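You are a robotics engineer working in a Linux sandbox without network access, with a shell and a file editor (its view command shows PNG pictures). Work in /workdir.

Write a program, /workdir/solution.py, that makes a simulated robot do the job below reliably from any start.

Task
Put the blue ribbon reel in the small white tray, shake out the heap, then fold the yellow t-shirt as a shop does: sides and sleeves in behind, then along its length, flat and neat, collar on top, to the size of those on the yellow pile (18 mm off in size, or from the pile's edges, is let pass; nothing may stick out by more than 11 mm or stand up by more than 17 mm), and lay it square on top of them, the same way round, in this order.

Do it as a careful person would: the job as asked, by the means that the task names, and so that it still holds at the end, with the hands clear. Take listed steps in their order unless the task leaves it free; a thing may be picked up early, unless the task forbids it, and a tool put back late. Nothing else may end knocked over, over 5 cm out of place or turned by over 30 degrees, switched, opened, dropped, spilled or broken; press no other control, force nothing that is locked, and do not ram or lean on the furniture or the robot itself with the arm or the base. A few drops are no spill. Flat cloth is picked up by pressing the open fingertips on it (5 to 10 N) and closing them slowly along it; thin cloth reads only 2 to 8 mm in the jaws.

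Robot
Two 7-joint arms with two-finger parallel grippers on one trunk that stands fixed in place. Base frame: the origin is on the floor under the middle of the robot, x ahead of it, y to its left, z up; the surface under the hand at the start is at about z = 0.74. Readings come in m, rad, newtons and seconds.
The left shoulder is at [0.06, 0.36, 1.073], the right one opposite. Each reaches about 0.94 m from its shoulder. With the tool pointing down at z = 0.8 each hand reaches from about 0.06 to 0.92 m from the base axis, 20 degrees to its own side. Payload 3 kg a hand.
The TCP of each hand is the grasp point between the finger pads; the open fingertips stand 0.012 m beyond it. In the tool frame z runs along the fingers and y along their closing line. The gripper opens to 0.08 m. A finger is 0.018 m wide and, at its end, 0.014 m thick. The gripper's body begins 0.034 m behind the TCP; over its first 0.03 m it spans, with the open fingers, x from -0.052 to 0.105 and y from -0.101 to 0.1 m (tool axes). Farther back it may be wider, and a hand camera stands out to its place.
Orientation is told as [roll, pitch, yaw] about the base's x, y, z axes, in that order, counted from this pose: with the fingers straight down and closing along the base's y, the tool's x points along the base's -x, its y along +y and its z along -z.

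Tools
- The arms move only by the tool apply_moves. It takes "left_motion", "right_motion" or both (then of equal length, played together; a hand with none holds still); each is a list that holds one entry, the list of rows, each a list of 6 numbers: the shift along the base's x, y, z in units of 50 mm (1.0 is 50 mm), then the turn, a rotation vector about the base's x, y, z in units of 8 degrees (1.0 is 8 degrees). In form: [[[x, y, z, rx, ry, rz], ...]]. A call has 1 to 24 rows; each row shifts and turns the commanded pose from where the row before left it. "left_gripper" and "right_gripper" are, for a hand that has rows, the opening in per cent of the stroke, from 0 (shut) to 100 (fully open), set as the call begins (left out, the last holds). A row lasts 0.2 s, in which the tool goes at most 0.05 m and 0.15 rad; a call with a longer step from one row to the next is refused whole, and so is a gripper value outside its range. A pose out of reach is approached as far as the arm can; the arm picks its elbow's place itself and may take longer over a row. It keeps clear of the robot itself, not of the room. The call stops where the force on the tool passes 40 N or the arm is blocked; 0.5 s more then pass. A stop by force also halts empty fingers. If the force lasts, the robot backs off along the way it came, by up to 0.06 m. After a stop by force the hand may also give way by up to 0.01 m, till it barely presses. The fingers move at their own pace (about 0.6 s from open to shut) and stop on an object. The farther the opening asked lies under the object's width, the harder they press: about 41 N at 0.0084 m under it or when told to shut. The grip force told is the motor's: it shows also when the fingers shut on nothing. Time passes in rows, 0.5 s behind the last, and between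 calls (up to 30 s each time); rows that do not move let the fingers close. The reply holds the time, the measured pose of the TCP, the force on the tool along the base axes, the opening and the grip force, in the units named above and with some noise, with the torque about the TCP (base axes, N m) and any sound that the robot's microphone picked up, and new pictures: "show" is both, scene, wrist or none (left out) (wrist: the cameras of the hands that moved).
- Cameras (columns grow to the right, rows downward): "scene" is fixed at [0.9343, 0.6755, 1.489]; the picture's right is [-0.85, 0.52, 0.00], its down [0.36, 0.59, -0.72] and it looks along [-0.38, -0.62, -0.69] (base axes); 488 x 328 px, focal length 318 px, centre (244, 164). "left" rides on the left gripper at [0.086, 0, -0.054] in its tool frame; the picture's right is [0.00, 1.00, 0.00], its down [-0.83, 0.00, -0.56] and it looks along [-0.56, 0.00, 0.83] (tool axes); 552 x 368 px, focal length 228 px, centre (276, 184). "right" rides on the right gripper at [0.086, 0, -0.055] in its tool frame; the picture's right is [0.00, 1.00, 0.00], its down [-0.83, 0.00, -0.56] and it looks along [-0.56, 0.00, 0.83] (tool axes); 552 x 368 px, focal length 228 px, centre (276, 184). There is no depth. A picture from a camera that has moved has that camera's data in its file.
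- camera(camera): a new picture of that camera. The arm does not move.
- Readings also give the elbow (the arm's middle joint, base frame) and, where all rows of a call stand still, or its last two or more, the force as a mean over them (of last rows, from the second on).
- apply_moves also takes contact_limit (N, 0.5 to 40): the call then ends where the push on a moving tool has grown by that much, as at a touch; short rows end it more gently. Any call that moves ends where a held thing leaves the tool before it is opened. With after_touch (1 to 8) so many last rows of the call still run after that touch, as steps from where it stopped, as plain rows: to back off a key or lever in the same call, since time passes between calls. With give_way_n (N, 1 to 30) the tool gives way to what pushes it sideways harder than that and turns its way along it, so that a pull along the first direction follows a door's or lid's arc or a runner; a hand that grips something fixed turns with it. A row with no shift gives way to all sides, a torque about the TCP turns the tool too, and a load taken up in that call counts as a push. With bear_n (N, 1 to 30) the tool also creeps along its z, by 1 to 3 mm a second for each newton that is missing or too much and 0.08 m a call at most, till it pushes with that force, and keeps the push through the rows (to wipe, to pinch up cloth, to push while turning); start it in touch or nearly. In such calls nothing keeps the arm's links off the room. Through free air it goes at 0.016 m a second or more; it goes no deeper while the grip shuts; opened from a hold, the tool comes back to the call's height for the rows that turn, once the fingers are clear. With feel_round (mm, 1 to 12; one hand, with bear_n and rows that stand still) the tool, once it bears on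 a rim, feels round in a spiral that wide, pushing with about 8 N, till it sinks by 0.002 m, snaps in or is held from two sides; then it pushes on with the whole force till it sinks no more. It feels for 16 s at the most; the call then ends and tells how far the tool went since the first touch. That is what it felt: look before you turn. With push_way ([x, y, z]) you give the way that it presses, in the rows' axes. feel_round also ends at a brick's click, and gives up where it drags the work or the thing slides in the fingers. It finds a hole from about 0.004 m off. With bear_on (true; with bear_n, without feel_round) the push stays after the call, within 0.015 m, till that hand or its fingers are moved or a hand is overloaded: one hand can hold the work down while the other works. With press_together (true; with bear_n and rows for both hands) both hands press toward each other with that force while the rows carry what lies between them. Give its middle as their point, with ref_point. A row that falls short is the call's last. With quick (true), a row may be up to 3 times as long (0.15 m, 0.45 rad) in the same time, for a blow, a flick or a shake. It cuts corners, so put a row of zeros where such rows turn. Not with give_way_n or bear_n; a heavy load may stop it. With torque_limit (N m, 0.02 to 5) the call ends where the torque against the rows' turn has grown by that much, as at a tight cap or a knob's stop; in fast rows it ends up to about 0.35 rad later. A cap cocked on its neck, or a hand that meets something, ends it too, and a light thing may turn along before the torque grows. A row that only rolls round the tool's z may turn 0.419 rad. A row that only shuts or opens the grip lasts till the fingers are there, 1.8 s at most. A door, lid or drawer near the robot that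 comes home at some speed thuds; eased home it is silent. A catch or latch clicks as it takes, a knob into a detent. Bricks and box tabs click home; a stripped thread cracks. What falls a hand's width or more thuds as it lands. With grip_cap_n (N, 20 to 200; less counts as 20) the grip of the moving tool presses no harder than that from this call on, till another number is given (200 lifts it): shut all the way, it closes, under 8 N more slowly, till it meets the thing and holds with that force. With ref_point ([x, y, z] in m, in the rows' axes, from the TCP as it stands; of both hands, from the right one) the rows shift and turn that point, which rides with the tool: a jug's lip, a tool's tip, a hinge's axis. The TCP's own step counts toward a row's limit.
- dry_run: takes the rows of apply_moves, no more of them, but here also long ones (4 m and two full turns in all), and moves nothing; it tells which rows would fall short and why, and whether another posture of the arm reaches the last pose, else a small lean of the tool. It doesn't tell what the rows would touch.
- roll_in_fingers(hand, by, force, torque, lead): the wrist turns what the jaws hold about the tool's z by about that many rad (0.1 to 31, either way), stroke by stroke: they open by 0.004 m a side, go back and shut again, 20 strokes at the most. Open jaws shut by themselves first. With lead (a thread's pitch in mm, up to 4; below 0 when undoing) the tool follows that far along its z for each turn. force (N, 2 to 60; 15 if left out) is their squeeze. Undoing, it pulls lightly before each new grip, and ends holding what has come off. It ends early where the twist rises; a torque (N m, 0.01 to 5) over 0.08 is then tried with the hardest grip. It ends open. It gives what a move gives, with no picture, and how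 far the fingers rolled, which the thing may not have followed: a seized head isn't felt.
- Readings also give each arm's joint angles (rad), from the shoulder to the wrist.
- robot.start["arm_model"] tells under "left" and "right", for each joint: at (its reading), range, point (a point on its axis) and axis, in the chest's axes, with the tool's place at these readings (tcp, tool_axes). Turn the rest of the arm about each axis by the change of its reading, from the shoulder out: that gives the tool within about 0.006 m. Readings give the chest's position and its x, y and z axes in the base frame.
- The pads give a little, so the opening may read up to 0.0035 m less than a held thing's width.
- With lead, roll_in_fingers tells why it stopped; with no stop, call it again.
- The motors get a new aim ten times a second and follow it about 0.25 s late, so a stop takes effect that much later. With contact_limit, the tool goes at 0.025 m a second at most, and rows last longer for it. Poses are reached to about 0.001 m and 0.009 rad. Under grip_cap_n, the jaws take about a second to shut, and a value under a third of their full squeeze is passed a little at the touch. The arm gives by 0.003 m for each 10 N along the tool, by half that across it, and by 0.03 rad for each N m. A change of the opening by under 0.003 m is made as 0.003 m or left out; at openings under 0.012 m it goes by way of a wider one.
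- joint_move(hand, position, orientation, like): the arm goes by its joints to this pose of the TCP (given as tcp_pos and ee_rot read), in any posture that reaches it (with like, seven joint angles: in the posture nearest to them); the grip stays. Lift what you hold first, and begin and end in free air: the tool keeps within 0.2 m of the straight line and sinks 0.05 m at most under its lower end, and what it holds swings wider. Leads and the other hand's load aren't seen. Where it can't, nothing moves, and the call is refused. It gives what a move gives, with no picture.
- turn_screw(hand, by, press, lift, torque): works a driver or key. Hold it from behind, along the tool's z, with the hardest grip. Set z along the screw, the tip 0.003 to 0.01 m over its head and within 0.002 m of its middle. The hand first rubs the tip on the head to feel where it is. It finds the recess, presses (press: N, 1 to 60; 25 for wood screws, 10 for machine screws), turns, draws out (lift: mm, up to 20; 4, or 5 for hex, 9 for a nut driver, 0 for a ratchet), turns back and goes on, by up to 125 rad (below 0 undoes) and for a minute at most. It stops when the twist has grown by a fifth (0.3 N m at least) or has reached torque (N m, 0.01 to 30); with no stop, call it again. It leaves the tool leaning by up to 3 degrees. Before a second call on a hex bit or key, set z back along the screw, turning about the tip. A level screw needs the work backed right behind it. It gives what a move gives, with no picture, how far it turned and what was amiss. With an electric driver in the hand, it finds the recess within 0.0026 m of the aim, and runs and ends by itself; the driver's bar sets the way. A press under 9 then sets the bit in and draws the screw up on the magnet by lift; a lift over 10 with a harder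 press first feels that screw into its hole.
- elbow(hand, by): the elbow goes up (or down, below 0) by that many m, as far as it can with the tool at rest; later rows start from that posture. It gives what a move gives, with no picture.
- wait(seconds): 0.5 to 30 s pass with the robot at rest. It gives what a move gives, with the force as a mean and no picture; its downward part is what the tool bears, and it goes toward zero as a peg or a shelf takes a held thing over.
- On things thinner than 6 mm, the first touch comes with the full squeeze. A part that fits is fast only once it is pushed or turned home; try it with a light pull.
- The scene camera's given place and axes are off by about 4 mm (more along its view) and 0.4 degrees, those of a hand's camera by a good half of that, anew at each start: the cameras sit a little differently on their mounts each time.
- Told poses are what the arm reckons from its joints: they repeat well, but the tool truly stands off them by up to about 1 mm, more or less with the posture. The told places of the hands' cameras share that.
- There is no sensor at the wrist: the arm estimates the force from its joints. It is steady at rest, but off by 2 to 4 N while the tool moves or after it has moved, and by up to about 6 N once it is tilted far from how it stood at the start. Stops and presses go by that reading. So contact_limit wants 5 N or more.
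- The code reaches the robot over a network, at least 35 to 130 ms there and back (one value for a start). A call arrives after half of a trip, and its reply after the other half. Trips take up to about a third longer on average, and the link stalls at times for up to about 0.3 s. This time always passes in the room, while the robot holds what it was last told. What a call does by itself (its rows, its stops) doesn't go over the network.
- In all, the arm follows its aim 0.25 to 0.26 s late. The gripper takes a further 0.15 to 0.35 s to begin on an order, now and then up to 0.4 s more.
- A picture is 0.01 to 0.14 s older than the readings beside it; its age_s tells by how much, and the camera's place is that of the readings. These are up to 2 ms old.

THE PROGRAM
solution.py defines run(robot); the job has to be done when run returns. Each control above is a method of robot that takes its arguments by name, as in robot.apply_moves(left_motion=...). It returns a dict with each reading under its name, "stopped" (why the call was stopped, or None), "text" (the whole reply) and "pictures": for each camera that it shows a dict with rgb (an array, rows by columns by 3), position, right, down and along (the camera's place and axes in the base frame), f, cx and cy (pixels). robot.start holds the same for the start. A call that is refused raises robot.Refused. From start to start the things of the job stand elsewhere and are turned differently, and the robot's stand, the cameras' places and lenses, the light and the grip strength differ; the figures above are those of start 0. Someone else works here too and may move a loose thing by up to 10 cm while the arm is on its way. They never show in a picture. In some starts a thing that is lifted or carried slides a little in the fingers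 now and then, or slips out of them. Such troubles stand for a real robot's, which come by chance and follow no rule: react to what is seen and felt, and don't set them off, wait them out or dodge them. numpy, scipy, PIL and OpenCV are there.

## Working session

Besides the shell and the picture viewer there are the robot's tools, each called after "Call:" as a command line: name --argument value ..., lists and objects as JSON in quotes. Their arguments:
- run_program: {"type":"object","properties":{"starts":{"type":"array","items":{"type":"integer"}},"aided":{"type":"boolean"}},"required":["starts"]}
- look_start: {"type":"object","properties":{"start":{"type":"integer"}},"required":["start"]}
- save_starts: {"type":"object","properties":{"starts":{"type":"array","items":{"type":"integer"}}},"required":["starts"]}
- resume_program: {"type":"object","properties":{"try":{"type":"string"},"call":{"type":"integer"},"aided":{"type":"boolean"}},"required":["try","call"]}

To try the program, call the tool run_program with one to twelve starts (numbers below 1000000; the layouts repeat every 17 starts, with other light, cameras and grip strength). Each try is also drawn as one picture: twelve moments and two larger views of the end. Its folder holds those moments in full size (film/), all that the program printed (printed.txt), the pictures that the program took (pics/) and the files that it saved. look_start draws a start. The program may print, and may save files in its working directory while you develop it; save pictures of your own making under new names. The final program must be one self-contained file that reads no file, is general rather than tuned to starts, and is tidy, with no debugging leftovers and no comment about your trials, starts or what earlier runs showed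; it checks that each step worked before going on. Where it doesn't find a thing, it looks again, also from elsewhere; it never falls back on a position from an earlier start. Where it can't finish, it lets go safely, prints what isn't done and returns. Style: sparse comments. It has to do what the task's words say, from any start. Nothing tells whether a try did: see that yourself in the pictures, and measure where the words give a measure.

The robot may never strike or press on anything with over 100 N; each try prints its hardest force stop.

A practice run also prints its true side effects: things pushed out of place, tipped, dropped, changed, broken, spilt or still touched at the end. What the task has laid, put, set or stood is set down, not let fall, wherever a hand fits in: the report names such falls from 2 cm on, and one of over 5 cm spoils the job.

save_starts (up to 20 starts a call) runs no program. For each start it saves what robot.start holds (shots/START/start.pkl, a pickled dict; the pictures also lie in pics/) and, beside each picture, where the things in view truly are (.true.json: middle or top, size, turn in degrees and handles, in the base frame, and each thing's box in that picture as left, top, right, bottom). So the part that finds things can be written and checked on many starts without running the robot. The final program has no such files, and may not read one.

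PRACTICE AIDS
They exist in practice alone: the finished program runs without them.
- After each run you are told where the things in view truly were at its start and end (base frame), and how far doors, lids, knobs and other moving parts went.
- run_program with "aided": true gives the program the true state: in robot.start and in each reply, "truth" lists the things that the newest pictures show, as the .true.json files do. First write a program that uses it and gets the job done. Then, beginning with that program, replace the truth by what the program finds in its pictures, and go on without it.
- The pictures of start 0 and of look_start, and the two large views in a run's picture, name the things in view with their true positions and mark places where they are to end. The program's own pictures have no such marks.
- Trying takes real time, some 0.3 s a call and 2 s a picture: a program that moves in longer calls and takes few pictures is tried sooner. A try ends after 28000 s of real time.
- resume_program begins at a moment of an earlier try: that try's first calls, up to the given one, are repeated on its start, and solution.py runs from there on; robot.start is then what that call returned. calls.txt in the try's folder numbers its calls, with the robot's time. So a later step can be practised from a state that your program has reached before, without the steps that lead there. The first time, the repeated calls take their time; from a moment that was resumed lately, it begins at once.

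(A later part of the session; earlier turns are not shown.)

```bash
cd /workdir; cat dev/sum.sh; cat dev/build.sh; cat dev/x41.py; cat dev/full.py; cat dev/hook.py; sh dev/sum.sh 051_start54 215
```

```text
#!/bin/sh
grep -v '^  #\|^TRUE\|^= pile\|^> lift \|^> slide\|^> look_at\|^> spread_by\|^> lift_by\|^> trail\|edge_line\|^> bring' /workdir/runs/$1/log.txt | sed 's/, 0.752\],R)/]/g; s/mask//g' | cut -c1-${2:-190}
#!/bin/sh
cd /workdir; cat src/*.py dev/hook.py dev/trace.py "$@" > solution.py; python3 -m py_compile solution.py && rm -rf __pycache__

def tell(arms, frame, tag):
    arms.picture('scene')
    for t in arms.robot.truth or []:
        if t['name'] == 'yellow t-shirt':
            L = lambda ps: ' '.join('(%4d %4d %3d)' % (*np.round(local(frame, p[:2]) * 1000), round((p[2] - TABLE) * 1000)) for p in ps)
            print('T', tag, 'own', L(t['own_corners']), 'neck', L([t['neck']]), 'corners', L(sorted(t['corners'], key=lambda p: tuple(np.sign(local(frame, p[:2]) - local(frame, t['centre'][:2]))))), 'top', t['top_z'], 'real %.0f' % (time.time() - _T0))
STRIP = Box(np.array([0.585, -0.134]), -84.0, np.array([0.49, 0.195]))
PILE = Box(np.array([0.538, 0.285]), -83.3, PILE_SIZE); MAT = Box(np.array([0.539, 0.284]), -83.3, MAT_SIZE)
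def probe(arms, u, out, opening, force, inset, yaw=0):
    hand = 'left' if out > 0 else 'right'
    outward = STRIP.yaw + 90
    p = placed(STRIP, [u, out * (0.0975 - 0.0165 * u - inset)])
    pose = {hand: level(hand, at(p, TABLE + TIP), outward + (180 if out > 0 else 0) + yaw, 6)}
    arms.move(lifted(pose, 0.9), grip=opening)
    arms.pinch(pose, opening, clear=0.016, force=force)
    g0 = arms.gap(hand); z = arms.position(hand)[2]
    arms.move(arms.shifted([0, 0, 0.05], [hand]), step=0.028); g1 = arms.gap(hand)
    arms.move(arms.shifted([0, 0, -0.04], [hand]), step=0.028)
    arms.grip([hand], opening)
    arms.rise([hand], 0.9)
    print('P u %.2f out %d open %d force %d inset %.3f yaw %d: z %.3f gap %.4f -> %.4f real %.0f' % (u, out, opening, force, inset, yaw, z, g0, g1, time.time() - _T0))
def fold_trial(robot, opening=90, reach=0.085, end=0.032, onward=0.035, shift=0.0, force=7, low=0.08, src=('040_start29', 144), strip=STRIP, pat=True, wide=0.085, h=(0.075, 0.085, 0.085, 0.095), log=False):
    global REACH_OUT
    arms, bench, mat, shirt = restore(robot, *src)
    try:
        REACH_OUT = reach
        pile = bench.pile = PILE; bench.mat = MAT; self = shirt
        strip = strip._replace(centre=placed(strip, [0, shift]))
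        far, near = hand_on(-self.side), hand_on(self.side)
        outward = strip.yaw - 90 * self.side
        first = {far: level(far, at(strip.centre + REACH_OUT * heading(outward), TABLE + TIP), outward + 180, 10)}
        station = self.across(at(strip.centre, TABLE), strip.yaw, (24, 0), raised=0.022)
        second = {near: station[near]}
        for hand in (near, far): arms.reset(hand)
        arms.move(apart(lifted(first | second, 1.0), 0.16), grip=opening)
        arms.right_elbows()
        arms.pinch(first, opening, clear=0.016, force=force); g = [arms.gap(far)]
        arms.carry({far: station[far]}, step=0.02); g.append(arms.gap(far))
        arms.move(apart(lifted(second, 0.9), 0.13), lifted(second, 0.87))
        arms.pinch(second, opening, clear=0.016, force=force); g.append(arms.gap(near))
        tell(arms, strip, 'pinched')
        goal = placed(pile, [end - PILE_SIZE[0] / 2, 0])
        run, turn = length(goal - strip.centre), wrap(pile.yaw - strip.yaw)
        stations = [station]; REACH_OUT = wide
        for way, height, sideways in ((0, 0.038, 24), (0, h[0], 24), (0.05, h[1], 24), (0.18, h[2], 20),
                                      (0.29, h[3], 16), (run - 0.13, 0.095, 16), (run - 0.06, 0.09, 16), (run, low, 16)):
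            part = np.clip((way - 0.05) / 0.2, 0, 1)
            point = (1 - part) * placed(strip, [-way, 0]) + part * (goal + heading(pile.yaw) * (run - way))
            stations.append(self.across(at(point, TABLE + height), strip.yaw + turn * part, [sideways] * 2, stations[-1]))
        if log:
            for i in range(1, 9, 2): arms.carry(*stations[i:i + 2], step=0.028); tell(arms, strip, i + 1)
        else: arms.carry(*stations[1:], step=0.028)
        g += [arms.gap(far), arms.gap(near)]
        print('GAPS far %.4f %.4f near %.4f end far %.4f near %.4f' % tuple(g))
        self.release(-onward * heading(pile.yaw))
        tell(arms, pile, 'laid')
        if pat:
            bench.park(near); self.pat(far, pile); tell(arms, pile, 'patted')
        look(arms, bench)
    except Exception: print(traceback.format_exc())
    return arms, bench, mat, shirt
def look(arms, bench):
    packet_errors(bench.look_at_pile(MAT), PILE)
def nudge(arms, hand, side, us, face=0.099, opening=35, yaw=None):
    stations = []
    for u in us:
        for v, z in ((0.145, 0.045), (0.145, -0.008), (0.113, -0.008), (0.113, 0.003), (face, 0.003), (face, 0.003), (face + 0.008, 0.045)):
            stations.append({hand: level(hand, at(placed(PILE, [u, side * (v + 0.009)]), PILE_TOP + z + TIP), yaw, 0, -12, 12)})
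    arms.move(lifted(stations[0], 0.9), grip=opening)
    arms.move(*stations, step=0.02)
    arms.rise([hand], 0.9)
def profile(mask, frame, tag):
    P = local(frame, outlines(mask)[0]); out = []
    for sgn in (1, -1):
        out.append([int(round(1000 * (sgn * P[np.abs(P[:, 0] - u) < 0.006, 1]).max())) for u in np.linspace(-0.22, 0.2, 8)])
    print('PROFILE', tag, out[0], out[1], 'width', np.add(*out).tolist())
_fs = find_strip
def find_strip(mask, yaw):
    profile(mask, enclosing(outlines(mask)[0], yaw), 'strip')
    return _fs(mask, yaw)
_el = edge_line
def edge_line(mask, frame, side, *a):
    if isinstance(frame, Lie): profile(mask, frame, 'half')
    return _el(mask, frame, side, *a)
_cp = Shirt.check_packet
def _cp2(self):
    pile = self.bench.pile
    tell(self.arms, pile, 'patted')
    return _cp(self)
Shirt.check_packet = _cp2
_lf0 = Shirt.length_fold
def _lf2(self, strip, *a):
    print('GAPS', self.arms.gap('left'), self.arms.gap('right')); tell(self.arms, strip, 'both  '); return _lf0(self, strip, *a)
Shirt.length_fold = _lf2
_tm0 = Shirt.take_middle
def _tm2(self, strip):
    arms = self.arms
    tell(arms, strip, 'strip ')
    def carry(*a, **k):
        tell(arms, strip, 'far   '); Arms.carry(arms, *a, **k); tell(arms, strip, 'leaned')
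    arms.carry = carry
    try: return _tm0(self, strip)
    finally: del arms.carry
Shirt.take_middle = _tm2
_pat0 = Shirt.pat
def _pat2(self, hand, pile):
    tell(self.arms, pile, 'laid  '); return _pat0(self, hand, pile)
Shirt.pat = _pat2
_pe0 = packet_errors
def packet_errors(pictures, pile):
    maps = [Map(picture, PILE_TOP + 0.014) for picture in pictures]
    around = painted(corners(pile, 0.06))
    cloth = agreed(maps, lambda view: view.yellow | view.pink) & around
    flower = agreed(maps, lambda view: view.pink) & around
    P = local(pile, outlines(grown(grown(cloth, -0.002), 0.002))[0])
    if flower.any(): print('EXTENT', np.round(P.min(0) * 1000), np.round(P.max(0) * 1000), 'print', np.round(local(pile, GRID[flower].mean(0)) * 1000))
    return _pe0(pictures, pile)


import builtins, os, time
_log = open('log.txt', 'a')
_T0 = time.time()
def print(*a, **k): builtins.print(*a, **k, file=_log, flush=True)
def startno(): return int(os.getcwd().split('start')[-1].split('_')[0])
_n = [0]; LIMIT = [2100]
class Spy:
    def __init__(s, r): s.r = r; s.Refused = r.Refused; s.start = r.start; s.truth = None
    def __getattr__(s, name):
        def call(**k):
            if time.time() - _T0 > LIMIT[0] and name == 'camera': raise RuntimeError('dev time limit')
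            r = getattr(s.r, name)(**k); _n[0] += 1
            if r.get('truth') and name == 'camera': s.truth = r['truth']
            if name == 'apply_moves':
                extra = [l for l in r['text'].split('\n') if ': [' not in l and 'finger_' not in l and not l.startswith('time') and not l.startswith('stops so far') and l.strip()]
                print('  #%d t=%.1f' % (_n[0], r['time']), ' '.join('%s=%s' % (a[:7], b) for a, b in k.items() if 'motion' not in a), *['%s %s %s F%s g%.4f' % (h[0], np.round(r[h+'_tcp_pos'], 3).tolist(), np.round(np.degrees(r[h+'_ee_rot'])).astype(int).tolist(), r[h+'_ft_force'], r[h+'_finger_gap']) for h in HANDS if h+'_motion' in k], r['stopped'] or '', ' / '.join(extra)[:260], *(['E'] + [np.round(r[h+'_elbow'], 2).tolist() for h in HANDS] if r['stopped'] and 'block' in r['stopped'] or abs(r['left_tcp_pos'][1] - r['right_tcp_pos'][1]) < 0.1 else []))
            elif name != 'camera': print('  #%d t=%.1f %s %s' % (_n[0], r.get('time', 0), name, k if name != 'dry_run' else ''), *([r['text'][-150:].replace('\n', ' / ')] if name in ('joint_move',) else []))
            return r
        return call
def truth(arms, tag='', names=('yellow t-shirt',)):
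    for t in arms.robot.truth or []:
        if t['name'] in names and 'centre' in t:
            print('TRUE', tag, t['name'], {k: t[k] for k in ('own_corners', 'neck', 'lies_open', 'top_z', 'centre', 'yaw', 'corners') if k in t}, 'real %.0f' % (time.time() - _T0))
def dump(tag, pictures, marks=(), lines=(), z=TABLE + 0.004):
    maps = [Map(p, z) for p in pictures]
    w = sum(m.seen[..., None] * 1.0 for m in maps)
    im = np.ascontiguousarray((sum(m.rgb * m.seen[..., None] for m in maps) / np.maximum(w, 1)).astype('u1'))
    for l in lines: cv2.polylines(im, [np.round(cells(l)).astype('i4')], True, (0, 0, 255), 1)
    for p in marks: cv2.circle(im, tuple(np.round(cells(p[:2])).astype(int).tolist()), 4, (255, 0, 0), -1)
    im = im[50:420, 280:900][::-1, ::-1].copy()
    cv2.putText(im, 's%d %s' % (startno(), tag), (4, 360), 0, 0.55, (255, 255, 255), 1)
    cv2.imwrite('v%03d_%s.png' % (_n[0], tag.split()[0]), im[..., ::-1])
> survey real 1
= seen_in [0.402, -0.234, 0.789]
= seen_in [0.4, -0.226, 0.789]
> pick [0.402, -0.234, 0.789] 0 real 7
= seen_in [0.402, -0.228, 0.789]
= seen_in [0.402, -0.226, 0.789]
> put 0 real 13
> make_room (0.034) real 29
> set_down right [0.44, -0.54] real 106
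Trying the mat again: the left hand did not arrive
> work_on (0.026) (0.000) real 226
= fit_shirt Lie([0.631, -0.483],149.7,m0.15,ov0.150)
> start_afresh (0.026) real 226
> work_on (0.066) (0.000) real 404
= fit_shirt Lie([0.45, -0.457],46.9,m0.30,ov0.372)
> start_afresh (0.066) real 404
> work_on (0.070) (0.000) real 522
= fit_shirt Lie([0.469, -0.392],119.6,m0.24,ov0.352)
> spread {left:([0.321, -0.165],right:([0.699, -0.507]} 0.620 0.440 real 522
> work_on (0.111) (0.001) real 684
= fit_shirt Lie([0.767, -0.254],145.6,m0.53,ov0.606)
= best_hold (0.797,False,({left:([0.808, 0.02],right:([0.544, -0.389]},0.490,0.380))
> spread {left:([0.808, 0.02],right:([0.544, -0.389]} 0.490 0.380 0 real 685
> work_on (0.130) (0.000) real 806
= fit_shirt Lie([0.617, -0.293],0.9,m0.66,ov0.720)
= best_hold (0.060,True,({left:([0.401, -0.148],right:([0.387, -0.453]},0.311,0.460))
> spread {left:([0.401, -0.148],right:([0.387, -0.453]} 0.311 0.460 20 real 807
> work_on (0.173) (0.004) real 929
= fit_shirt Lie([0.58, -0.207],-162.8,m0.88,ov0.938)
> fold_near_side {left:([0.763, -0.047],right:([0.349, -0.185]} 0.423 real 929
Shaking the shirt out again: the left hand did not arrive
> let_go real 1111
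> work_on (0.143) (0.003) real 1122
= fit_shirt Lie([0.497, -0.21],-84.7,m0.58,ov0.777)
= best_hold (0.257,True,({left:([0.624, 0.029],right:([0.608, -0.409]},0.432,0.390))
> spread {left:([0.624, 0.029],right:([0.608, -0.409]} 0.432 0.390 0 real 1123
> work_on (0.158) (0.004) real 1233
= fit_shirt Lie([0.61, -0.313],-81.5,m0.68,ov0.850)
> fold_near_side {left:([0.487, -0.104],right:([0.546, -0.535]} 0.423 real 1233
> fold_far_side real 1339
= fit_shirt Lie([0.485, -0.207],-83.9,m0.90,ov0.940)
PROFILE half [172, 174, 173, 174, 178, 248, 269, 174] [104, 102, 101, 102, 103, 104, 104, 101] width [276, 276, 274, 276, 281, 352, 373, 275]
PROFILE strip [103, 104, 102, 102, 100, 99, 100, 104] [99, 100, 101, 101, 102, 101, 103, 101] width [202, 204, 203, 203, 202, 200, 203, 205]
= find_strip Box([0.486, -0.212],-84.2,[0.496, 0.201])
> fold_onto_pile Box([0.486, -0.212],-84.2,[0.496, 0.201]) real 1415
T strip  own (-235   28   2) (-233  -41   2) ( 146   55   1) ( 144  -40   6) neck ( 240    1   2) corners (-233  -99  12) (-235  100  11) ( 228  -90  18) ( 232  101   7) top 0.768 real 1416
> take_middle Box([0.486, -0.206],-84.2,[0.496, 0.201]) real 1416
T far    own (-224   46   2) (-231  -40   1) ( 144   56   1) ( 141  -37   8) neck ( 229   16   2) corners (-233  -89   9) (-216  118  12) ( 222  -91   3) ( 213  115   6) top 0.767 real 1460
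T leaned own (-224   46   2) (-231  -40   1) ( 143   56   1) ( 139  -37   8) neck ( 227   19   2) corners (-233  -89   9) (-216  120   9) ( 221  -90   5) ( 209  118   7) top 0.779 real 1467
GAPS 0.0064 0.0037
T both   own (-224   46   2) (-219  -51   1) ( 138   52   1) ( 128  -41   6) neck ( 220    9   2) corners (-217 -100   9) (-220  110   4) ( 205 -100   4) ( 209  110   7) top 0.779 real 1510
T laid   own ( 106   39  56) ( 100  -57  59) (  44   51  59) (  33  -40  60) neck ( 120   18  48) corners (-111 -100  64) (-120   97  69) ( 112  -97  62) ( 108  119  63) top 0.82 real 1557
T patted own ( 106   40  56) ( 100  -57  59) (  44   51  59) (  33  -40  60) neck ( 119   20  48) corners (-112 -100  59) (-123   96  62) ( 112  -98  63) ( 106  120  66) top 0.818 real 1587
> check_packet real 1587
EXTENT [-122. -112.] [130. 124.] print [-27.  13.]
= packet_errors (0.016,0.021,0.013)
Folding the shirt again: the shirt does not lie square on the pile
> take_back real 1593
> set_down left [0.496, -0.283] real 1689
> work_on (0.036) (0.000) real 1738
= fit_shirt Lie([0.352, -0.379],-126.3,m0.18,ov0.197)
> start_afresh (0.036) real 1738
> work_on (0.072) (0.000) real 1844
= fit_shirt Lie([0.481, -0.397],125.2,m0.23,ov0.408)
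> spread {left:([0.383, -0.188],right:([0.705, -0.503]} 0.620 0.440 real 1845
Shaking the shirt out again: the shirt slipped out of a hand
> let_go real 1917
> work_on (0.071) (0.000) real 1987
= fit_shirt Lie([0.647, -0.242],-144.2,m0.26,ov0.398)
> start_afresh (0.071) real 1987
> work_on (0.066) (0.001) real 2092
= fit_shirt Lie([0.673, -0.213],-145.0,m0.29,ov0.352)
> spread {left:([0.446, -0.119],right:([0.705, -0.491]} 0.620 0.440 real 2092
Traceback (most recent call last):
  File "solution.py", line 1444, in fold_shirt
    shirt.fold_and_stack(heap)
    ~~~~~~~~~~~~~~~~~~~~^^^^^^
  File "solution.py", line 1419, in fold_and_stack
    strip = self.shake_out_and_fold_sides()
  File "solution.py", line 1299, in shake_out_and_fold_sides
    , flower = self.bench.look_at_shirt(self.zone)
                   ~~~~~~~~~~~~~~~~~~~~~~~~^^^^^^^^^^^
  File "solution.py", line 759, in look_at_shirt
    pictures = self.views(*place)
  File "solution.py", line 1523, in _views2
    r = _views(self, *a, **k)
  File "solution.py", line 687, in views
    pictures = [arms.picture(hand) for hand in HANDS]
                ~~~~~~~~~~~~^^^^^^
  File "solution.py", line 202, in picture
    return self.robot.camera(camera=camera)["pictures"][camera]
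           ~~~~~~~~~~~~~~~~~^^^^^^^^^^^^^^^
  File "solution.py", line 1470, in call
    if time.time() - _T0 > LIMIT[0] and name == 'camera': raise RuntimeError('dev time limit')
                                                          ^^^^^^^^^^^^^^^^^^^^^^^^^^^^^^^^^^^^
RuntimeError: dev time limit

During handling of the above exception, another exception occurred:

Traceback (most recent call last):
  File "solution.py", line 1550, in run
    try: _run(Spy(robot))
         ~~~~^^^^^^^^^^^^
  File "solution.py", line 1456, in run
    attempt(lambda: fold_shirt(bench), "the shirt does not lie folded on the pile")
    ~~~~~~~^^^^^^^^^^^^^^^^^^^^^^^^^^^^^^^^^^^^^^^^^^^^^^^^^^^^^^^^^^^^^^^^^^^^^^^^
  File "solution.py", line 1432, in attempt
    step()
    ~~~~^^
  File "solution.py", line 1456, in <lambda>
    attempt(lambda: fold_shirt(bench), "the shirt does not lie folded on the pile")
                    ~~~~~~~~~~^^^^^^^
  File "solution.py", line 1449, in fold_shirt
    attempt(mat.bring_home, "the pile is not back in its place")
    ~~~~~~~^^^^^^^^^^^^^^^^^^^^^^^^^^^^^^^^^^^^^^^^^^^^^^^^^^^^^
  File "solution.py", line 1432, in attempt
    step()
    ~~~~^^
  File "solution.py", line 1010, in bring_home
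    self.bench.look_at_pile(self.bench.mat)
    ~~~~~~~~~~~~~~~~~~~~~~~^^^^^^^^^^^^^^^^
  File "solution.py", line 1512, in g
    r = f(*a, **k)
  File "solution.py", line 727, in look_at_pile
    pictures = self.views(*place)
  File "solution.py", line 1523, in _views2
    r = _views(self, *a, **k)
  File "solution.py", line 687, in views
    pictures = [arms.picture(hand) for hand in HANDS]
                ~~~~~~~~~~~~^^^^^^
  File "solution.py", line 202, in picture
    return self.robot.camera(camera=camera)["pictures"][camera]
           ~~~~~~~~~~~~~~~~~^^^^^^^^^^^^^^^
  File "solution.py", line 1470, in call
    if time.time() - _T0 > LIMIT[0] and name == 'camera': raise RuntimeError('dev time limit')
                                                          ^^^^^^^^^^^^^^^^^^^^^^^^^^^^^^^^^^^^
RuntimeError: dev time limit
```

```bash
cd /workdir; sh dev/sum.sh 051_start53 215; sh dev/sum.sh 051_start52 215
```

```text
> survey real 1
= seen_in [0.41, 0.134, 0.789]
= seen_in [0.408, 0.14, 0.789]
> pick [0.41, 0.134, 0.789] 0 real 11
= seen_in [0.41, 0.136, 0.789]
= seen_in [0.41, 0.136, 0.789]
> put 0 real 19
> make_room (0.030) real 38
> work_on (0.030) (0.000) real 64
= fit_shirt Lie([0.437, 0.532],-64.5,m0.20,ov0.173)
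> start_afresh (0.030) real 64
> work_on (0.066) (0.000) real 235
= fit_shirt Lie([0.459, 0.258],-39.6,m0.28,ov0.342)
> spread {left:([0.701, 0.367],right:([0.418, 0.034]} 0.620 0.440 real 236
> work_on (0.108) (0.001) real 429
= fit_shirt Lie([0.763, 0.147],130.7,m0.51,ov0.599)
= best_hold (0.456,False,({left:([0.557, 0.232],right:([0.776, -0.109]},0.432,0.390))
> spread {left:([0.557, 0.232],right:([0.776, -0.109]} 0.432 0.390 0 real 429
> work_on (0.121) (0.000) real 591
= fit_shirt Lie([0.627, 0.158],79.6,m0.37,ov0.688)
> start_afresh (0.121) real 591
> work_on (0.072) (0.000) real 727
= fit_shirt Lie([0.492, 0.167],-106.1,m0.23,ov0.402)
> spread {left:([0.701, 0.372],right:([0.347, 0.005]} 0.620 0.440 real 727
> work_on (0.106) (0.001) real 875
= fit_shirt Lie([0.773, 0.121],132.8,m0.52,ov0.584)
= best_hold (0.443,False,({left:([0.565, 0.198],right:([0.789, -0.139]},0.432,0.390))
> spread {left:([0.565, 0.198],right:([0.789, -0.139]} 0.432 0.390 0 real 876
> work_on (0.117) (0.000) real 1017
= fit_shirt Lie([0.633, 0.173],82.3,m0.37,ov0.665)
> start_afresh (0.117) real 1018
> work_on (0.049) (0.000) real 1152
= fit_shirt Lie([0.474, 0.217],-111.8,m0.24,ov0.277)
> spread {left:([0.696, 0.363],right:([0.406, 0.022]} 0.620 0.440 real 1152
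> work_on (0.094) (0.000) real 1312
= fit_shirt Lie([0.836, 0.147],177.5,m0.32,ov0.464)
> spread {left:([0.573, 0.16],right:([0.824, -0.009]} 0.620 0.440 real 1312
> work_on (0.119) (0.002) real 1445
= fit_shirt Lie([0.676, 0.086],-155.3,m0.38,ov0.667)
= best_hold (1.662,False,({left:([0.476, 0.262],right:([0.607, -0.082]},0.490,0.380))
> start_afresh (0.119) real 1445
> work_on (0.061) (0.002) real 1543
= fit_shirt Lie([0.599, 0.094],35.5,m0.21,ov0.337)
> spread {left:([0.692, 0.361],right:([0.435, -0.045]} 0.620 0.440 real 1543
> work_on (0.096) (0.002) real 1662
= fit_shirt Lie([0.793, 0.18],151.0,m0.49,ov0.522)
= best_hold (0.556,False,({left:([0.805, 0.443],right:([0.582, 0.024]},0.490,0.380))
> spread {left:([0.805, 0.443],right:([0.582, 0.024]} 0.490 0.380 0 real 1662
> work_on (0.127) (0.000) real 1763
= fit_shirt Lie([0.622, 0.141],-0.6,m0.62,ov0.710)
= best_hold (0.081,True,({left:([0.408, 0.291],right:([0.389, -0.003]},0.311,0.460))
> spread {left:([0.408, 0.291],right:([0.389, -0.003]} 0.311 0.460 20 real 1763
> work_on (0.163) (0.003) real 1858
= fit_shirt Lie([0.59, 0.09],158.9,m0.75,ov0.925)
> fold_near_side {left:([0.367, 0.079],right:([0.761, -0.079]} 0.423 real 1858
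> fold_far_side real 1935
= fit_shirt Lie([0.485, 0.18],83.4,m0.93,ov0.965)
PROFILE half [97, 100, 102, 101, 99, 98, 100, 98] [169, 170, 170, 172, 174, 241, 265, 166] width [266, 270, 272, 273, 273, 339, 365, 264]
PROFILE strip [96, 103, 102, 103, 102, 101, 103, 101] [91, 92, 94, 96, 98, 99, 101, 103] width [187, 195, 196, 199, 200, 200, 204, 204]
= find_strip Box([0.488, 0.175],82.4,[0.486, 0.197])
> fold_onto_pile Box([0.488, 0.175],82.4,[0.486, 0.197]) real 2003
T strip  own (-216   55   2) (-227  -31   1) ( 159   45   7) ( 149  -52   1) neck ( 239    4   4) corners (-228  -97   8) (-239   82  13) ( 236  -95  21) ( 230   99   9) top 0.771 real 2016
> take_middle Box([0.487, 0.169],82.4,[0.486, 0.197]) real 2016
T far    own (-212   50   4) (-212  -47   1) ( 157   40   7) ( 146  -54   1) neck ( 233   -9   2) corners (-205 -112   6) (-238   68  13) ( 222 -106  21) ( 229   93   9) top 0.768 real 2052
T leaned own (-212   50   4) (-211  -47   1) ( 157   40   7) ( 146  -54   1) neck ( 233   -9   2) corners (-205 -113   6) (-238   68  13) ( 222 -106  21) ( 229   93   9) top 0.778 real 2061
GAPS 0.007 0.0038
Traceback (most recent call last):
  File "solution.py", line 1444, in fold_shirt
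    shirt.fold_and_stack(heap)
    ~~~~~~~~~~~~~~~~~~~~^^^^^^
  File "solution.py", line 1421, in fold_and_stack
    self.fold_onto_pile(strip)
    ~~~~~~~~~~~~~~~~~~~^^^^^^^
  File "solution.py", line 1512, in g
    r = f(*a, **k)
  File "solution.py", line 1383, in fold_onto_pile
    self.arms.carry(*self.length_fold(strip, pile, station), step=0.028)
                     ~~~~~~~~~~~~~~~~^^^^^^^^^^^^^^^^^^^^^^
  File "solution.py", line 1645, in _lf2
    print('GAPS', self.arms.gap('left'), self.arms.gap('right')); tell(self.arms, strip, 'both  '); return _lf0(self, strip, *a)
                                                                  ~~~~^^^^^^^^^^^^^^^^^^^^^^^^^^^^
  File "solution.py", line 1554, in tell
    arms.picture('scene')
    ~~~~~~~~~~~~^^^^^^^^^
  File "solution.py", line 202, in picture
    return self.robot.camera(camera=camera)["pictures"][camera]
           ~~~~~~~~~~~~~~~~~^^^^^^^^^^^^^^^
  File "solution.py", line 1470, in call
    if time.time() - _T0 > LIMIT[0] and name == 'camera': raise RuntimeError('dev time limit')
                                                          ^^^^^^^^^^^^^^^^^^^^^^^^^^^^^^^^^^^^
RuntimeError: dev time limit

During handling of the above exception, another exception occurred:

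Traceback (most recent call last):
  File "solution.py", line 1550, in run
    try: _run(Spy(robot))
         ~~~~^^^^^^^^^^^^
  File "solution.py", line 1456, in run
    attempt(lambda: fold_shirt(bench), "the shirt does not lie folded on the pile")
    ~~~~~~~^^^^^^^^^^^^^^^^^^^^^^^^^^^^^^^^^^^^^^^^^^^^^^^^^^^^^^^^^^^^^^^^^^^^^^^^
  File "solution.py", line 1432, in attempt
    step()
    ~~~~^^
  File "solution.py", line 1456, in <lambda>
    attempt(lambda: fold_shirt(bench), "the shirt does not lie folded on the pile")
                    ~~~~~~~~~~^^^^^^^
  File "solution.py", line 1449, in fold_shirt
    attempt(mat.bring_home, "the pile is not back in its place")
    ~~~~~~~^^^^^^^^^^^^^^^^^^^^^^^^^^^^^^^^^^^^^^^^^^^^^^^^^^^^^
  File "solution.py", line 1432, in attempt
    step()
    ~~~~^^
  File "solution.py", line 1010, in bring_home
    self.bench.look_at_pile(self.bench.mat)
    ~~~~~~~~~~~~~~~~~~~~~~~^^^^^^^^^^^^^^^^
  File "solution.py", line 1512, in g
    r = f(*a, **k)
  File "solution.py", line 727, in look_at_pile
    pictures = self.views(*place)
  File "solution.py", line 1523, in _views2
    r = _views(self, *a, **k)
  File "solution.py", line 687, in views
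    pictures = [arms.picture(hand) for hand in HANDS]
                ~~~~~~~~~~~~^^^^^^
  File "solution.py", line 202, in picture
    return self.robot.camera(camera=camera)["pictures"][camera]
           ~~~~~~~~~~~~~~~~~^^^^^^^^^^^^^^^
  File "solution.py", line 1470, in call
    if time.time() - _T0 > LIMIT[0] and name == 'camera': raise RuntimeError('dev time limit')
                                                          ^^^^^^^^^^^^^^^^^^^^^^^^^^^^^^^^^^^^
RuntimeError: dev time limit

> survey real 1
= seen_in [0.516, 0.012, 0.789]
= seen_in [0.51, 0.016, 0.789]
> pick [0.516, 0.012, 0.789] 0 real 7
= seen_in [0.51, 0.016, 0.789]
= seen_in [0.512, 0.016, 0.789]
> put 0 real 14
> make_room (0.040) real 31
> work_on (0.040) (0.000) real 52
= fit_shirt Lie([0.878, 0.23],70.7,m0.16,ov0.231)
> start_afresh (0.040) real 52
> work_on (0.075) (0.000) real 229
= fit_shirt Lie([0.53, 0.261],-39.5,m0.34,ov0.408)
> spread {left:([0.758, 0.36],right:([0.462, 0.021]} 0.620 0.440 real 229
> work_on (0.101) (0.000) real 419
= fit_shirt Lie([0.828, 0.19],138.8,m0.48,ov0.556)
= best_hold (0.843,True,({left:([0.615, 0.25],right:([0.865, -0.067]},0.432,0.390))
> spread {left:([0.615, 0.25],right:([0.865, -0.067]} 0.432 0.390 0 real 419
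> work_on (0.134) (0.000) real 562
= fit_shirt Lie([0.686, 0.191],85.2,m0.56,ov0.738)
> fold_near_side {left:([0.61, 0.403],right:([0.58, -0.022]} 0.423 real 563
> fold_far_side real 730
= fit_shirt Lie([0.524, 0.172],82.4,m0.91,ov0.950)
Shaking the shirt out again: the shirt does not lie face up
> let_go real 735
> work_on (0.138) (0.000) real 739
= fit_shirt Lie([0.523, 0.174],82.9,m0.58,ov0.744)
= best_hold (0.014,False,({left:([0.649, 0.367],right:([0.587, -0.062]},0.423,0.370))
> spread {left:([0.649, 0.367],right:([0.587, -0.062]} 0.423 0.370 0 real 740
> work_on (0.140) (0.000) real 858
= fit_shirt Lie([0.669, 0.159],90.5,m0.56,ov0.754)
> spread {left:([0.572, 0.364],right:([0.576, -0.064]} 0.423 0.370 real 858
> work_on (0.136) (0.000) real 984
= fit_shirt Lie([0.676, 0.158],89.7,m0.58,ov0.743)
> fold_near_side {left:([0.584, 0.366],right:([0.583, -0.066]} 0.423 real 984
> fold_far_side real 1086
= fit_shirt Lie([0.521, 0.181],84.0,m0.91,ov0.942)
PROFILE half [105, 105, 107, 106, 105, 101, 100, 98] [174, 175, 175, 176, 178, 247, 266, 179] width [279, 280, 282, 282, 283, 348, 366, 277]
PROFILE strip [102, 101, 103, 104, 103, 101, 103, 101] [94, 94, 96, 98, 98, 99, 101, 104] width [196, 195, 199, 202, 201, 200, 204, 205]
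= find_strip Box([0.519, 0.176],82.0,[0.494, 0.199])
> fold_onto_pile Box([0.519, 0.176],82.0,[0.494, 0.199]) real 1167
T strip  own (-234   35   2) (-217  -21   1) ( 162   40   5) ( 142  -46   1) neck ( 241    1   3) corners (-228  -99  16) (-237   95  12) ( 239  -97  21) ( 227   99  11) top 0.763 real 1181
> take_middle Box([0.518, 0.171],82.0,[0.494, 0.199]) real 1181
T far    own (-234   34   2) (-201  -35   1) ( 160   36   6) ( 138  -47   1) neck ( 232  -13   2) corners (-207 -115  12) (-234   78   5) ( 223 -111  22) ( 224   95   6) top 0.766 real 1238
T leaned own (-234   34   2) (-201  -35   1) ( 160   36   6) ( 139  -47   1) neck ( 232  -13   2) corners (-206 -115  12) (-234   78   5) ( 223 -111  22) ( 223   95   6) top 0.777 real 1247
GAPS 0.0059 0.0027
T both   own (-217   53   2) (-200  -35   1) ( 146   43   5) ( 134  -42   1) neck ( 220    3   2) corners (-206 -108   9) (-213   97   4) ( 218  -96  19) ( 200  108   7) top 0.778 real 1339
T laid   own (  85   50  57) (  84  -27  59) (  45   44  60) (  34  -38  59) neck ( 118    4  51) corners (-111 -101  70) (-120  104  65) ( 117  -97  67) ( 101  111  57) top 0.822 real 1398
T patted own (  85   50  57) (  84  -27  59) (  46   44  60) (  34  -38  60) neck ( 118    5  51) corners (-125  -93  61) (-124  103  68) ( 116  -98  66) ( 101  113  58) top 0.818 real 1430
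> check_packet real 1430
EXTENT [-134. -107.] [121. 110.] print [-33.  -3.]
= packet_errors (0.012,0.011,0.007)
```

```bash
cd /workdir; grep -n "out of reach\|short\|block" runs/051_start*/log.txt | cut -c1-420; echo; grep -n -B14 "Shaking the shirt out again: the left" runs/051_start54/log.txt | cut -c1-330
```

```text
runs/051_start47/log.txt:134:  #107 t=245.8  l [0.4, 0.401, 0.875] [1, 0, -90] F[-4.4, -1.9, -0.6] g0.0243 r [0.35, -0.033, 0.88] [0, 0, 90] F[1.1, -1.7, 1.5] g0.0240  left hand out of reach, approached as far as the arm can: row 8 (row 8: joint 6 at its end (1 is at the shoulder); short by 0.006 m and 0.035 rad)
runs/051_start47/log.txt:136:  #108 t=247.1 left_gr=100.0 right_g=100.0 l [0.402, 0.4, 0.879] [1, 0, -89] F[-1.9, -1.7, -0.7] g0.0800 r [0.365, -0.029, 0.908] [1, 0, 83] F[0.9, -1.4, 1.0] g0.0794  left hand out of reach, approached as far as the arm can: row 1 (row 1: joint 5, 6 at its end (1 is at the shoulder); short by 0.027 m and 0.105 rad)
runs/051_start54/log.txt:49:  #41 t=77.1  l [0.505, 0.348, 0.754] [1, -6, -115] F[-1.0, 4.1, 1.1] g0.0288 r [0.368, -0.008, 0.755] [0, -6, 62] F[-0.2, -6.0, -0.9] g0.0288  left hand out of reach, approached as far as the arm can: row 13 (row 13: joint 5, 6 at its end (1 is at the shoulder); short by 0.012 m and 0.07 rad)
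runs/051_start54/log.txt:52:  #42 t=78.5 left_gr=100.0 right_g=100.0 l [0.504, 0.347, 0.764] [1, -6, -115] F[0.5, -0.7, 1.2] g0.0796 r [0.369, -0.006, 0.797] [0, -6, 62] F[0.7, -1.2, -2.1] g0.0801  left hand out of reach, approached as far as the arm can: row 1 (row 1: joint 5, 6 at its end (1 is at the shoulder); short by 0.032 m and 0.0 rad)
runs/051_start54/log.txt:183:  #142 t=337.7  l [0.333, 0.004, 0.831] [15, 1, -85] F[0.8, -0.3, 1.1] g0.0235 r [0.379, -0.441, 0.808] [-8, -5, 97] F[0.1, 0.4, -2.0] g0.0242  right hand out of reach, approached as far as the arm can: row 5 (row 5: the arm would meet the robot's body; short by 0.023 m and 0.052 rad)
runs/051_start54/log.txt:187:  #144 t=340.8 left_gr=100.0 right_g=100.0 l [0.332, 0.004, 0.856] [15, 1, -85] F[0.4, -0.2, 0.7] g0.0794 r [0.38, -0.441, 0.808] [-8, -5, 97] F[-0.3, 1.3, -1.5] g0.0801  right hand out of reach, approached as far as the arm can: row 1 (row 1: the arm would meet the robot's body; short by 0.036 m and 0.035 rad)

170-  #129 t=296.2 left_gr=45.0 right_g=45.0 l [0.758, -0.048, 0.762] [0, 27, -161] F[0.6, -0.7, 2.6] g0.0365 r [0.349, -0.185, 0.763] [0, 0, 18] F[0.8, -1.0, -1.3] g0.0356  
171-  #130 t=297.6 bear_n=7 l [0.76, -0.047, 0.758] [0, 27, -161] F[1.6, -0.4, 1.9] g0.0365 r [0.349, -0.185, 0.755] [0, 0, 18] F[0.7, 0.8, 2.2] g0.0354  
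172-  #131 t=299.5 bear_n=7 l [0.762, -0.047, 0.756] [0, 27, -161] F[1.4, 0.4, 6.6] g0.0337 r [0.349, -0.185, 0.755] [0, 0, 18] F[0.2, 0.4, 6.6] g0.0354  
173-  #132 t=305.7 bear_n=7 left_gr=0.0 right_g=0.0 l [0.763, -0.047, 0.756] [0, 27, -161] F[0.3, -0.3, 7.8] g0.0022 r [0.35, -0.186, 0.754] [0, 0, 18] F[2.2, -0.4, 7.0] g0.0064  
174-  #133 t=308.4 left_gr=45.0 l [0.763, -0.047, 0.757] [0, 27, -161] F[1.1, 0.0, 0.8] g0.0363  
175-  #134 t=310.5 left_gr=50.0 l [0.758, -0.048, 0.758] [0, 27, -161] F[0.2, 0.4, 2.6] g0.0403  
176-  #135 t=311.9 bear_n=9 l [0.76, -0.048, 0.757] [0, 27, -161] F[-1.3, -0.2, 7.0] g0.0403  
177-  #136 t=318.1 bear_n=9 left_gr=0.0 l [0.762, -0.048, 0.757] [1, 27, -161] F[-1.1, 0.8, 9.9] g0.0044  
178-  #137 t=321.9  l [0.527, 0.023, 1.163] [0, 0, -83] F[2.2, 0.0, 1.3] g0.0037 r [0.581, -0.41, 1.168] [0, 0, 98] F[-0.6, 0.4, -2.7] g0.0055  
179-  #138 t=324.5 quick=True l [0.527, 0.022, 1.164] [0, 0, -83] F[1.1, -0.1, 0.0] g0.0035 r [0.581, -0.41, 1.167] [0, 0, 97] F[0.1, 0.1, -1.2] g0.0055  
180-  #139 t=327.4  l [0.776, 0.057, 1.135] [19, -10, -85] F[1.4, -0.9, 0.5] g0.0035 r [0.831, -0.386, 1.135] [-25, 4, 96] F[0.7, -1.1, -2.2] g0.0055  
181-  #140 t=332.6  l [0.369, 0.008, 0.771] [22, 0, -83] F[1.5, -1.3, 1.3] g0.0035 r [0.423, -0.435, 0.77] [-19, -1, 97] F[0.1, -0.5, -1.6] g0.0053  
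182-  #141 t=335.1 left_gr=30.0 right_g=30.0 l [0.369, 0.009, 0.77] [22, 0, -83] F[1.9, -1.3, 1.7] g0.0235 r [0.423, -0.435, 0.77] [-20, -1, 97] F[-0.5, -1.3, -0.9] g0.0242  
183-  #142 t=337.7  l [0.333, 0.004, 0.831] [15, 1, -85] F[0.8, -0.3, 1.1] g0.0235 r [0.379, -0.441, 0.808] [-8, -5, 97] F[0.1, 0.4, -2.0] g0.0242  right hand out of reach, approached as far as the arm can: row 5 (row 5: the arm would meet the robot's body; short by 0.023 m and 0.052 rad)
184:Shaking the shirt out again: the left hand did not arrive
```

```bash
cd /workdir; grep -n -B12 -A22 "Trying the mat again" runs/051_start54/log.txt | cut -c1-330; cat dev/trace.py; cat dev/plans.py
```

```text
38-  #32 t=54.4  r [0.441, -0.539, 0.81] [0, 0, 20] F[0.6, -1.2, -0.8] g0.0066  
39-  #33 t=56.4 right_g=70.0 r [0.441, -0.539, 0.81] [0, 0, 20] F[0.2, -0.9, -1.5] g0.0557  
40-  #34 t=57.9 right_g=100.0 r [0.44, -0.539, 0.88] [0, 0, 20] F[-0.4, 0.0, -1.3] g0.0796  
41-  #35 t=60.6 left_gr=100.0 right_g=100.0 l [0.459, 0.25, 1.219] [0, 10, 0] F[1.5, -0.1, 0.1] g0.0801 r [0.461, -0.251, 1.221] [0, 10, 0] F[0.0, -0.9, 0.3] g0.0796  
42-TRUE  yellow t-shirt {'own_corners': [[0.434, -0.493, 0.742], [0.497, -0.522, 0.742], [0.445, -0.522, 0.794], [0.448, -0.57, 0.741]], 'neck': [0.531, -0.533, 0.742], 'lies_open': 0.15, 'top_z': 0.829, 'centre': [0.474, -0.543, 0.774], 'corners': [[0.406, -0.623, 0.752], [0.556, -0.593, 0.775], [0.568, -0.488, 0.748], [0.414, 
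43-= pile True Box([0.468, -0.205],18.0,[0.3, 0.25]) Box([0.464, -0.206],18.0,[0.244, 0.215]) near/left 0.246 0.28200000000000003
44-> bring Box([0.44, 0.197],-83.0,[0.3, 0.25]) [-1, 1] 0.020 6 real 178
45-> slide Box([0.44, 0.197],-83.0,[0.3, 0.25]) [-1, 1] real 178
46-  #38 t=66.9 left_gr=35.0 right_g=35.0 l [0.278, -0.129, 0.781] [0, -6, -27] F[1.2, -0.2, 1.7] g0.0284 r [0.657, -0.282, 0.782] [0, -6, 153] F[0.6, -1.7, -2.1] g0.0279  
47-  #39 t=68.3  l [0.278, -0.128, 0.756] [0, -6, -27] F[-0.1, -0.2, 1.6] g0.0284 r [0.659, -0.281, 0.757] [0, -6, 153] F[0.4, -0.5, -0.9] g0.0279  
48-  #40 t=73.9  l [0.385, 0.25, 0.755] [0, -6, -74] F[-3.5, 1.5, -0.2] g0.0293 r [0.526, -0.113, 0.756] [0, -6, 106] F[3.5, -4.0, -1.8] g0.0288  
49-  #41 t=77.1  l [0.505, 0.348, 0.754] [1, -6, -115] F[-1.0, 4.1, 1.1] g0.0288 r [0.368, -0.008, 0.755] [0, -6, 62] F[-0.2, -6.0, -0.9] g0.0288  left hand out of reach, approached as far as the arm can: row 13 (row 13: joint 5, 6 at its end (1 is at the shoulder); short by 0.012 m and 0.07 rad)
50:Trying the mat again: the left hand did not arrive
51-> look_at_pile Box([0.44, 0.197],-32.5,[0.3, 0.25]) real 198
52-  #42 t=78.5 left_gr=100.0 right_g=100.0 l [0.504, 0.347, 0.764] [1, -6, -115] F[0.5, -0.7, 1.2] g0.0796 r [0.369, -0.006, 0.797] [0, -6, 62] F[0.7, -1.2, -2.1] g0.0801  left hand out of reach, approached as far as the arm can: row 1 (row 1: joint 5, 6 at its end (1 is at the shoulder); short by 0.032 m and 0.0 rad)
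53-  #43 t=83.1 joint_move {'hand': 'left', 'position': [0.5, 0.36, 1.07], 'orientation': [0, 0, 0], 'like': [0, -0.3, 0, 2.4, 0, 1.0, 0]} 37, -0.759] / right_elbow: [0.131, -0.183, 1.3379] / chest position: [0.0002, 0.0, 1.0729] / chest axes: [[1.0, 0.0, 0.0], [0.0, 1.0, 0.0], [0.0, 0.0, 1.0]]
54-  #44 t=86.1 joint_move {'hand': 'right', 'position': [0.5, -0.36, 1.07], 'orientation': [0, 0, 0], 'like': [0, -0.3, 0, 2.4, 0, 1.0, 0]} ight_elbow: [0.038, -0.36, 1.3992] / chest position: [0.0001, 0.0, 1.0729] / chest axes: [[1.0, -0.0001, 0.0001], [0.0001, 1.0, 0.0], [-0.0001, 0.0, 1.0]]
55-  #45 t=88.7 left_gr=100.0 right_g=100.0 l [0.46, 0.356, 1.22] [-1, 10, 0] F[1.7, -0.3, 0.2] g0.0796 r [0.461, 0.037, 1.22] [0, 10, 0] F[1.0, -0.9, -2.3] g0.0801  
56-TRUE  yellow t-shirt {'own_corners': [[0.434, -0.493, 0.742], [0.497, -0.522, 0.742], [0.445, -0.522, 0.794], [0.448, -0.57, 0.741]], 'neck': [0.531, -0.533, 0.742], 'lies_open': 0.15, 'top_z': 0.829, 'centre': [0.474, -0.543, 0.774], 'corners': [[0.406, -0.623, 0.752], [0.556, -0.593, 0.775], [0.568, -0.488, 0.748], [0.414, 
57-= pile True Box([0.435, 0.17],-70.3,[0.3, 0.25]) Box([0.433, 0.171],-70.3,[0.244, 0.215]) near/left 0.246 0.28200000000000003
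58-> slide Box([0.44, 0.197],-83.0,[0.3, 0.25]) [-1, 1] real 208
59-  #48 t=94.7 left_gr=35.0 right_g=35.0 l [0.505, 0.363, 0.781] [1, -6, -116] F[1.1, 0.3, 0.3] g0.0282 r [0.365, -0.022, 0.782] [0, -6, 65] F[-0.7, -0.7, -1.8] g0.0275  
60-  #49 t=96.9  l [0.507, 0.362, 0.757] [0, -6, -115] F[0.5, 0.1, 0.8] g0.0282 r [0.363, -0.024, 0.755] [0, -6, 65] F[0.4, 0.1, -0.7] g0.0275  
61-  #50 t=99.2  l [0.544, 0.36, 0.756] [-1, -6, -128] F[0.3, 3.9, 1.1] g0.0288 r [0.336, 0.035, 0.756] [0, -6, 52] F[0.9, -2.7, -0.6] g0.0282  
62-  #51 t=100.8  l [0.57, 0.39, 0.905] [0, -6, -128] F[0.1, 0.1, -1.0] g0.0282 r [0.311, 0.003, 0.905] [0, -6, 52] F[0.5, -0.4, -2.2] g0.0275  
63-> look_at_pile Box([0.44, 0.197],-76.7,[0.3, 0.25]) real 218
64-  #52 t=104.8 left_gr=100.0 right_g=100.0 l [0.46, 0.357, 1.219] [0, 10, 0] F[1.9, 0.2, -0.6] g0.0796 r [0.461, 0.037, 1.221] [0, 10, 0] F[0.2, -0.9, -2.9] g0.0801  
65-TRUE  yellow t-shirt {'own_corners': [[0.434, -0.493, 0.742], [0.497, -0.522, 0.742], [0.445, -0.522, 0.794], [0.448, -0.57, 0.741]], 'neck': [0.531, -0.533, 0.742], 'lies_open': 0.15, 'top_z': 0.829, 'centre': [0.474, -0.543, 0.774], 'corners': [[0.406, -0.623, 0.752], [0.556, -0.593, 0.775], [0.568, -0.488, 0.748], [0.414, 
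66-= pile True Box([0.437, 0.198],-81.4,[0.3, 0.25]) Box([0.435, 0.198],-81.4,[0.244, 0.215]) near/left 0.246 0.28200000000000003
67-  #55 t=108.5 left_gr=100.0 right_g=100.0 l [0.46, -0.084, 1.221] [0, 10, 0] F[0.7, 0.1, 0.6] g0.0796 r [0.459, -0.483, 1.219] [0, 10, 0] F[0.4, -0.4, -2.9] g0.0801  
68-TRUE  yellow t-shirt {'own_corners': [[0.434, -0.493, 0.742], [0.497, -0.522, 0.742], [0.445, -0.522, 0.794], [0.448, -0.57, 0.741]], 'neck': [0.531, -0.533, 0.742], 'lies_open': 0.15, 'top_z': 0.829, 'centre': [0.474, -0.543, 0.774], 'corners': [[0.406, -0.623, 0.752], [0.556, -0.593, 0.775], [0.568, -0.488, 0.748], [0.414, 
69-= pile True Box([0.437, 0.199],-81.4,[0.3, 0.25]) Box([0.436, 0.196],-81.4,[0.244, 0.215]) near/left 0.246 0.28200000000000003
70-> work_on mask(0.026) mask(0.000) real 226
71-= fit_shirt Lie([0.631, -0.483],149.7,m0.15,ov0.150)
72-> spread_by_tips mask(0.026) None real 226


import pickle, traceback, functools
_objs = {}
def _short(v):
    if isinstance(v, Box): return 'Box(%s,%.1f,%s)' % (np.round(v.centre, 3).tolist(), v.yaw, np.round(v.size, 3).tolist())
    if isinstance(v, Lie): return 'Lie(%s,%.1f,m%.2f,ov%.3f)' % (np.round(v.centre, 3).tolist(), v.yaw, v.match, v.overlap)
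    if isinstance(v, np.ndarray): return 'mask(%.3f)' % area(v) if v.shape == SHAPE else str(np.round(v, 3).tolist()) if v.size < 7 else 'arr'
    if isinstance(v, (float, np.floating)): return '%.3f' % v
    if isinstance(v, Rotation): return 'R'
    if isinstance(v, dict): return 'pic' if 'rgb' in v else '{' + ','.join('%s:%s' % (str(k)[:7], _short(x)) for k, x in list(v.items())[:2]) + '}'
    if isinstance(v, (list, tuple)): return '(' + ','.join(map(_short, v[:3])) + ')'
    return str(v)[:30]
def _wrap(owner, name, result=False):
    f = owner[name] if isinstance(owner, dict) else getattr(owner, name)
    @functools.wraps(f)
    def g(*a, **k):
        args = a if isinstance(owner, dict) else a[1:]
        if not isinstance(owner, dict): _objs[owner.__name__] = a[0]
        if not result: print('>', name, *map(_short, args), 'real %.0f' % (time.time() - _T0))
        r = f(*a, **k)
        if result: print('=', name, _short(r))
        return r
    if isinstance(owner, dict): owner[name] = g
    else: setattr(owner, name, g)
for _c, _names in ((Bench, 'survey look_at_pile'), (Reel, 'pick put'), (Mat, 'bring slide'), (Shirt, 'make_room start_afresh lift_by_tip set_down trail spread spread_by_tips fold_near_side fold_far_side let_go fold_onto_pile work_on take_back take_middle check_packet lift')):
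    for _m in _names.split(): _wrap(_c, _m)
for _m in 'fit_shirt find_strip edge_line packet_errors'.split(): _wrap(globals(), _m, True)
_wrap(Shirt, 'best_hold', True); _wrap(Reel, 'seen_in', True)
_views = Bench.views
def _views2(self, *a, **k):
    r = _views(self, *a, **k)
    dump('view #%d' % _n[0], r)
    truth(self.arms, names=('yellow t-shirt', 'grey pile mat'))
    _objs['Bench'] = self
    _save()
    return r
def _save():
    pickle.dump({c: {k: tuple(v) if isinstance(v, Box) else v for k, v in vars(o).items() if k not in ('arms', 'bench', 'mat', 'robot', 'state') or isinstance(v, Box)} for c, o in _objs.items() if c != 'Arms'}, open('state%03d.pkl' % _n[0], 'wb'))
Bench.views = _views2
_note = Bench.note_pile
def _note2(self, *p):
    r = _note(self, *p); print('= pile', r, _short(self.mat), _short(self.pile), 'near/left', self.near, self.left); _save(); return r
Bench.note_pile = _note2
def restore(robot, folder, call):
    _n[0] += call
    S = pickle.load(open(sorted(f for f in __import__('glob').glob('/workdir/runs/%s/state*.pkl' % folder) if int(f[-7:-4]) <= call)[-1], 'rb'))
    arms = Arms(Spy(robot)); bench = Bench(arms)
    def fill(o, d): vars(o).update({k: Box(*v) if isinstance(v, tuple) and len(v) == 3 else v for k, v in d.items()})
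    fill(bench, S['Bench'])
    if 'Mat' in S:
        keep = bench.mat; bench.mat = Box(*S['Mat']['home']); mat = Mat(bench, S['Mat']['side']); bench.mat = keep
    else: mat = Mat(bench, 1)
    shirt = Shirt(bench, mat); fill(shirt, {k: v for k, v in S.get('Shirt', {}).items() if k not in ('side', 'zone')})
    _objs.update(Bench=bench, Mat=mat, Shirt=shirt)
    return arms, bench, mat, shirt
_run = run
def run(robot):
    try: _run(Spy(robot))
    except Exception: print(traceback.format_exc())
exec(open('/workdir/dev/off.py').read())
class A: pass
NL={0:(.30,.53),1:(.35,.48),2:(.245,.58),3:(.245,.28),4:(.3,.53),5:(.3,.53),6:(.32,.64),7:(.35,.48),8:(.245,.58),9:(.25,.53),10:(.35,.43),11:(.35,.48),12:(.40,.48),13:(.3,.58),14:(.30,.53),15:(.35,.28),16:(.35,.48)}
for s in range(17):
    T={}
    for g in glob.glob(f'/workdir/shots/{s}/pics/*.true.json'):
        j=json.load(open(g))
        for t in (j if isinstance(j,list) else j.get('things',j.get('truth',[]))): T.setdefault(t['name'],t)
    t=T['small white tray']; m=T['grey pile mat']
    b=Bench(A()); b.near,b.left=NL[s]; b.tray=Box(np.array(t['top'][:2]),t['yaw'],np.array([.12,.12])); b.mat=Box(np.array(m['centre'][:2]),m['yaw']+90,MAT_SIZE); b.pile=b.mat._replace(size=PILE_SIZE)
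    heap=length(GRID-T['yellow t-shirt']['centre'][:2])<0.115
    Ms=[Mat(b,1),Mat(b,-1)]; M=min(Ms,key=lambda M:M.bother(heap))
    print(s,'mat',b.mat.centre,round(b.mat.yaw),'| side',M.side,[round(float(x.bother(heap)),3) for x in Ms],'fold',M.folding_place.round(3),'zone %.2f'%M.zone,'aside',M.aside.centre.round(3),'room',[round(float(M.room(outlines(heap)[0],l).min()),2) for l in M.routes(M.aside)],'stretch',[round(float(M.effort(l)),3) for l in M.routes(M.aside)],M.free_spot() if not M.route_past(heap) else '')
```

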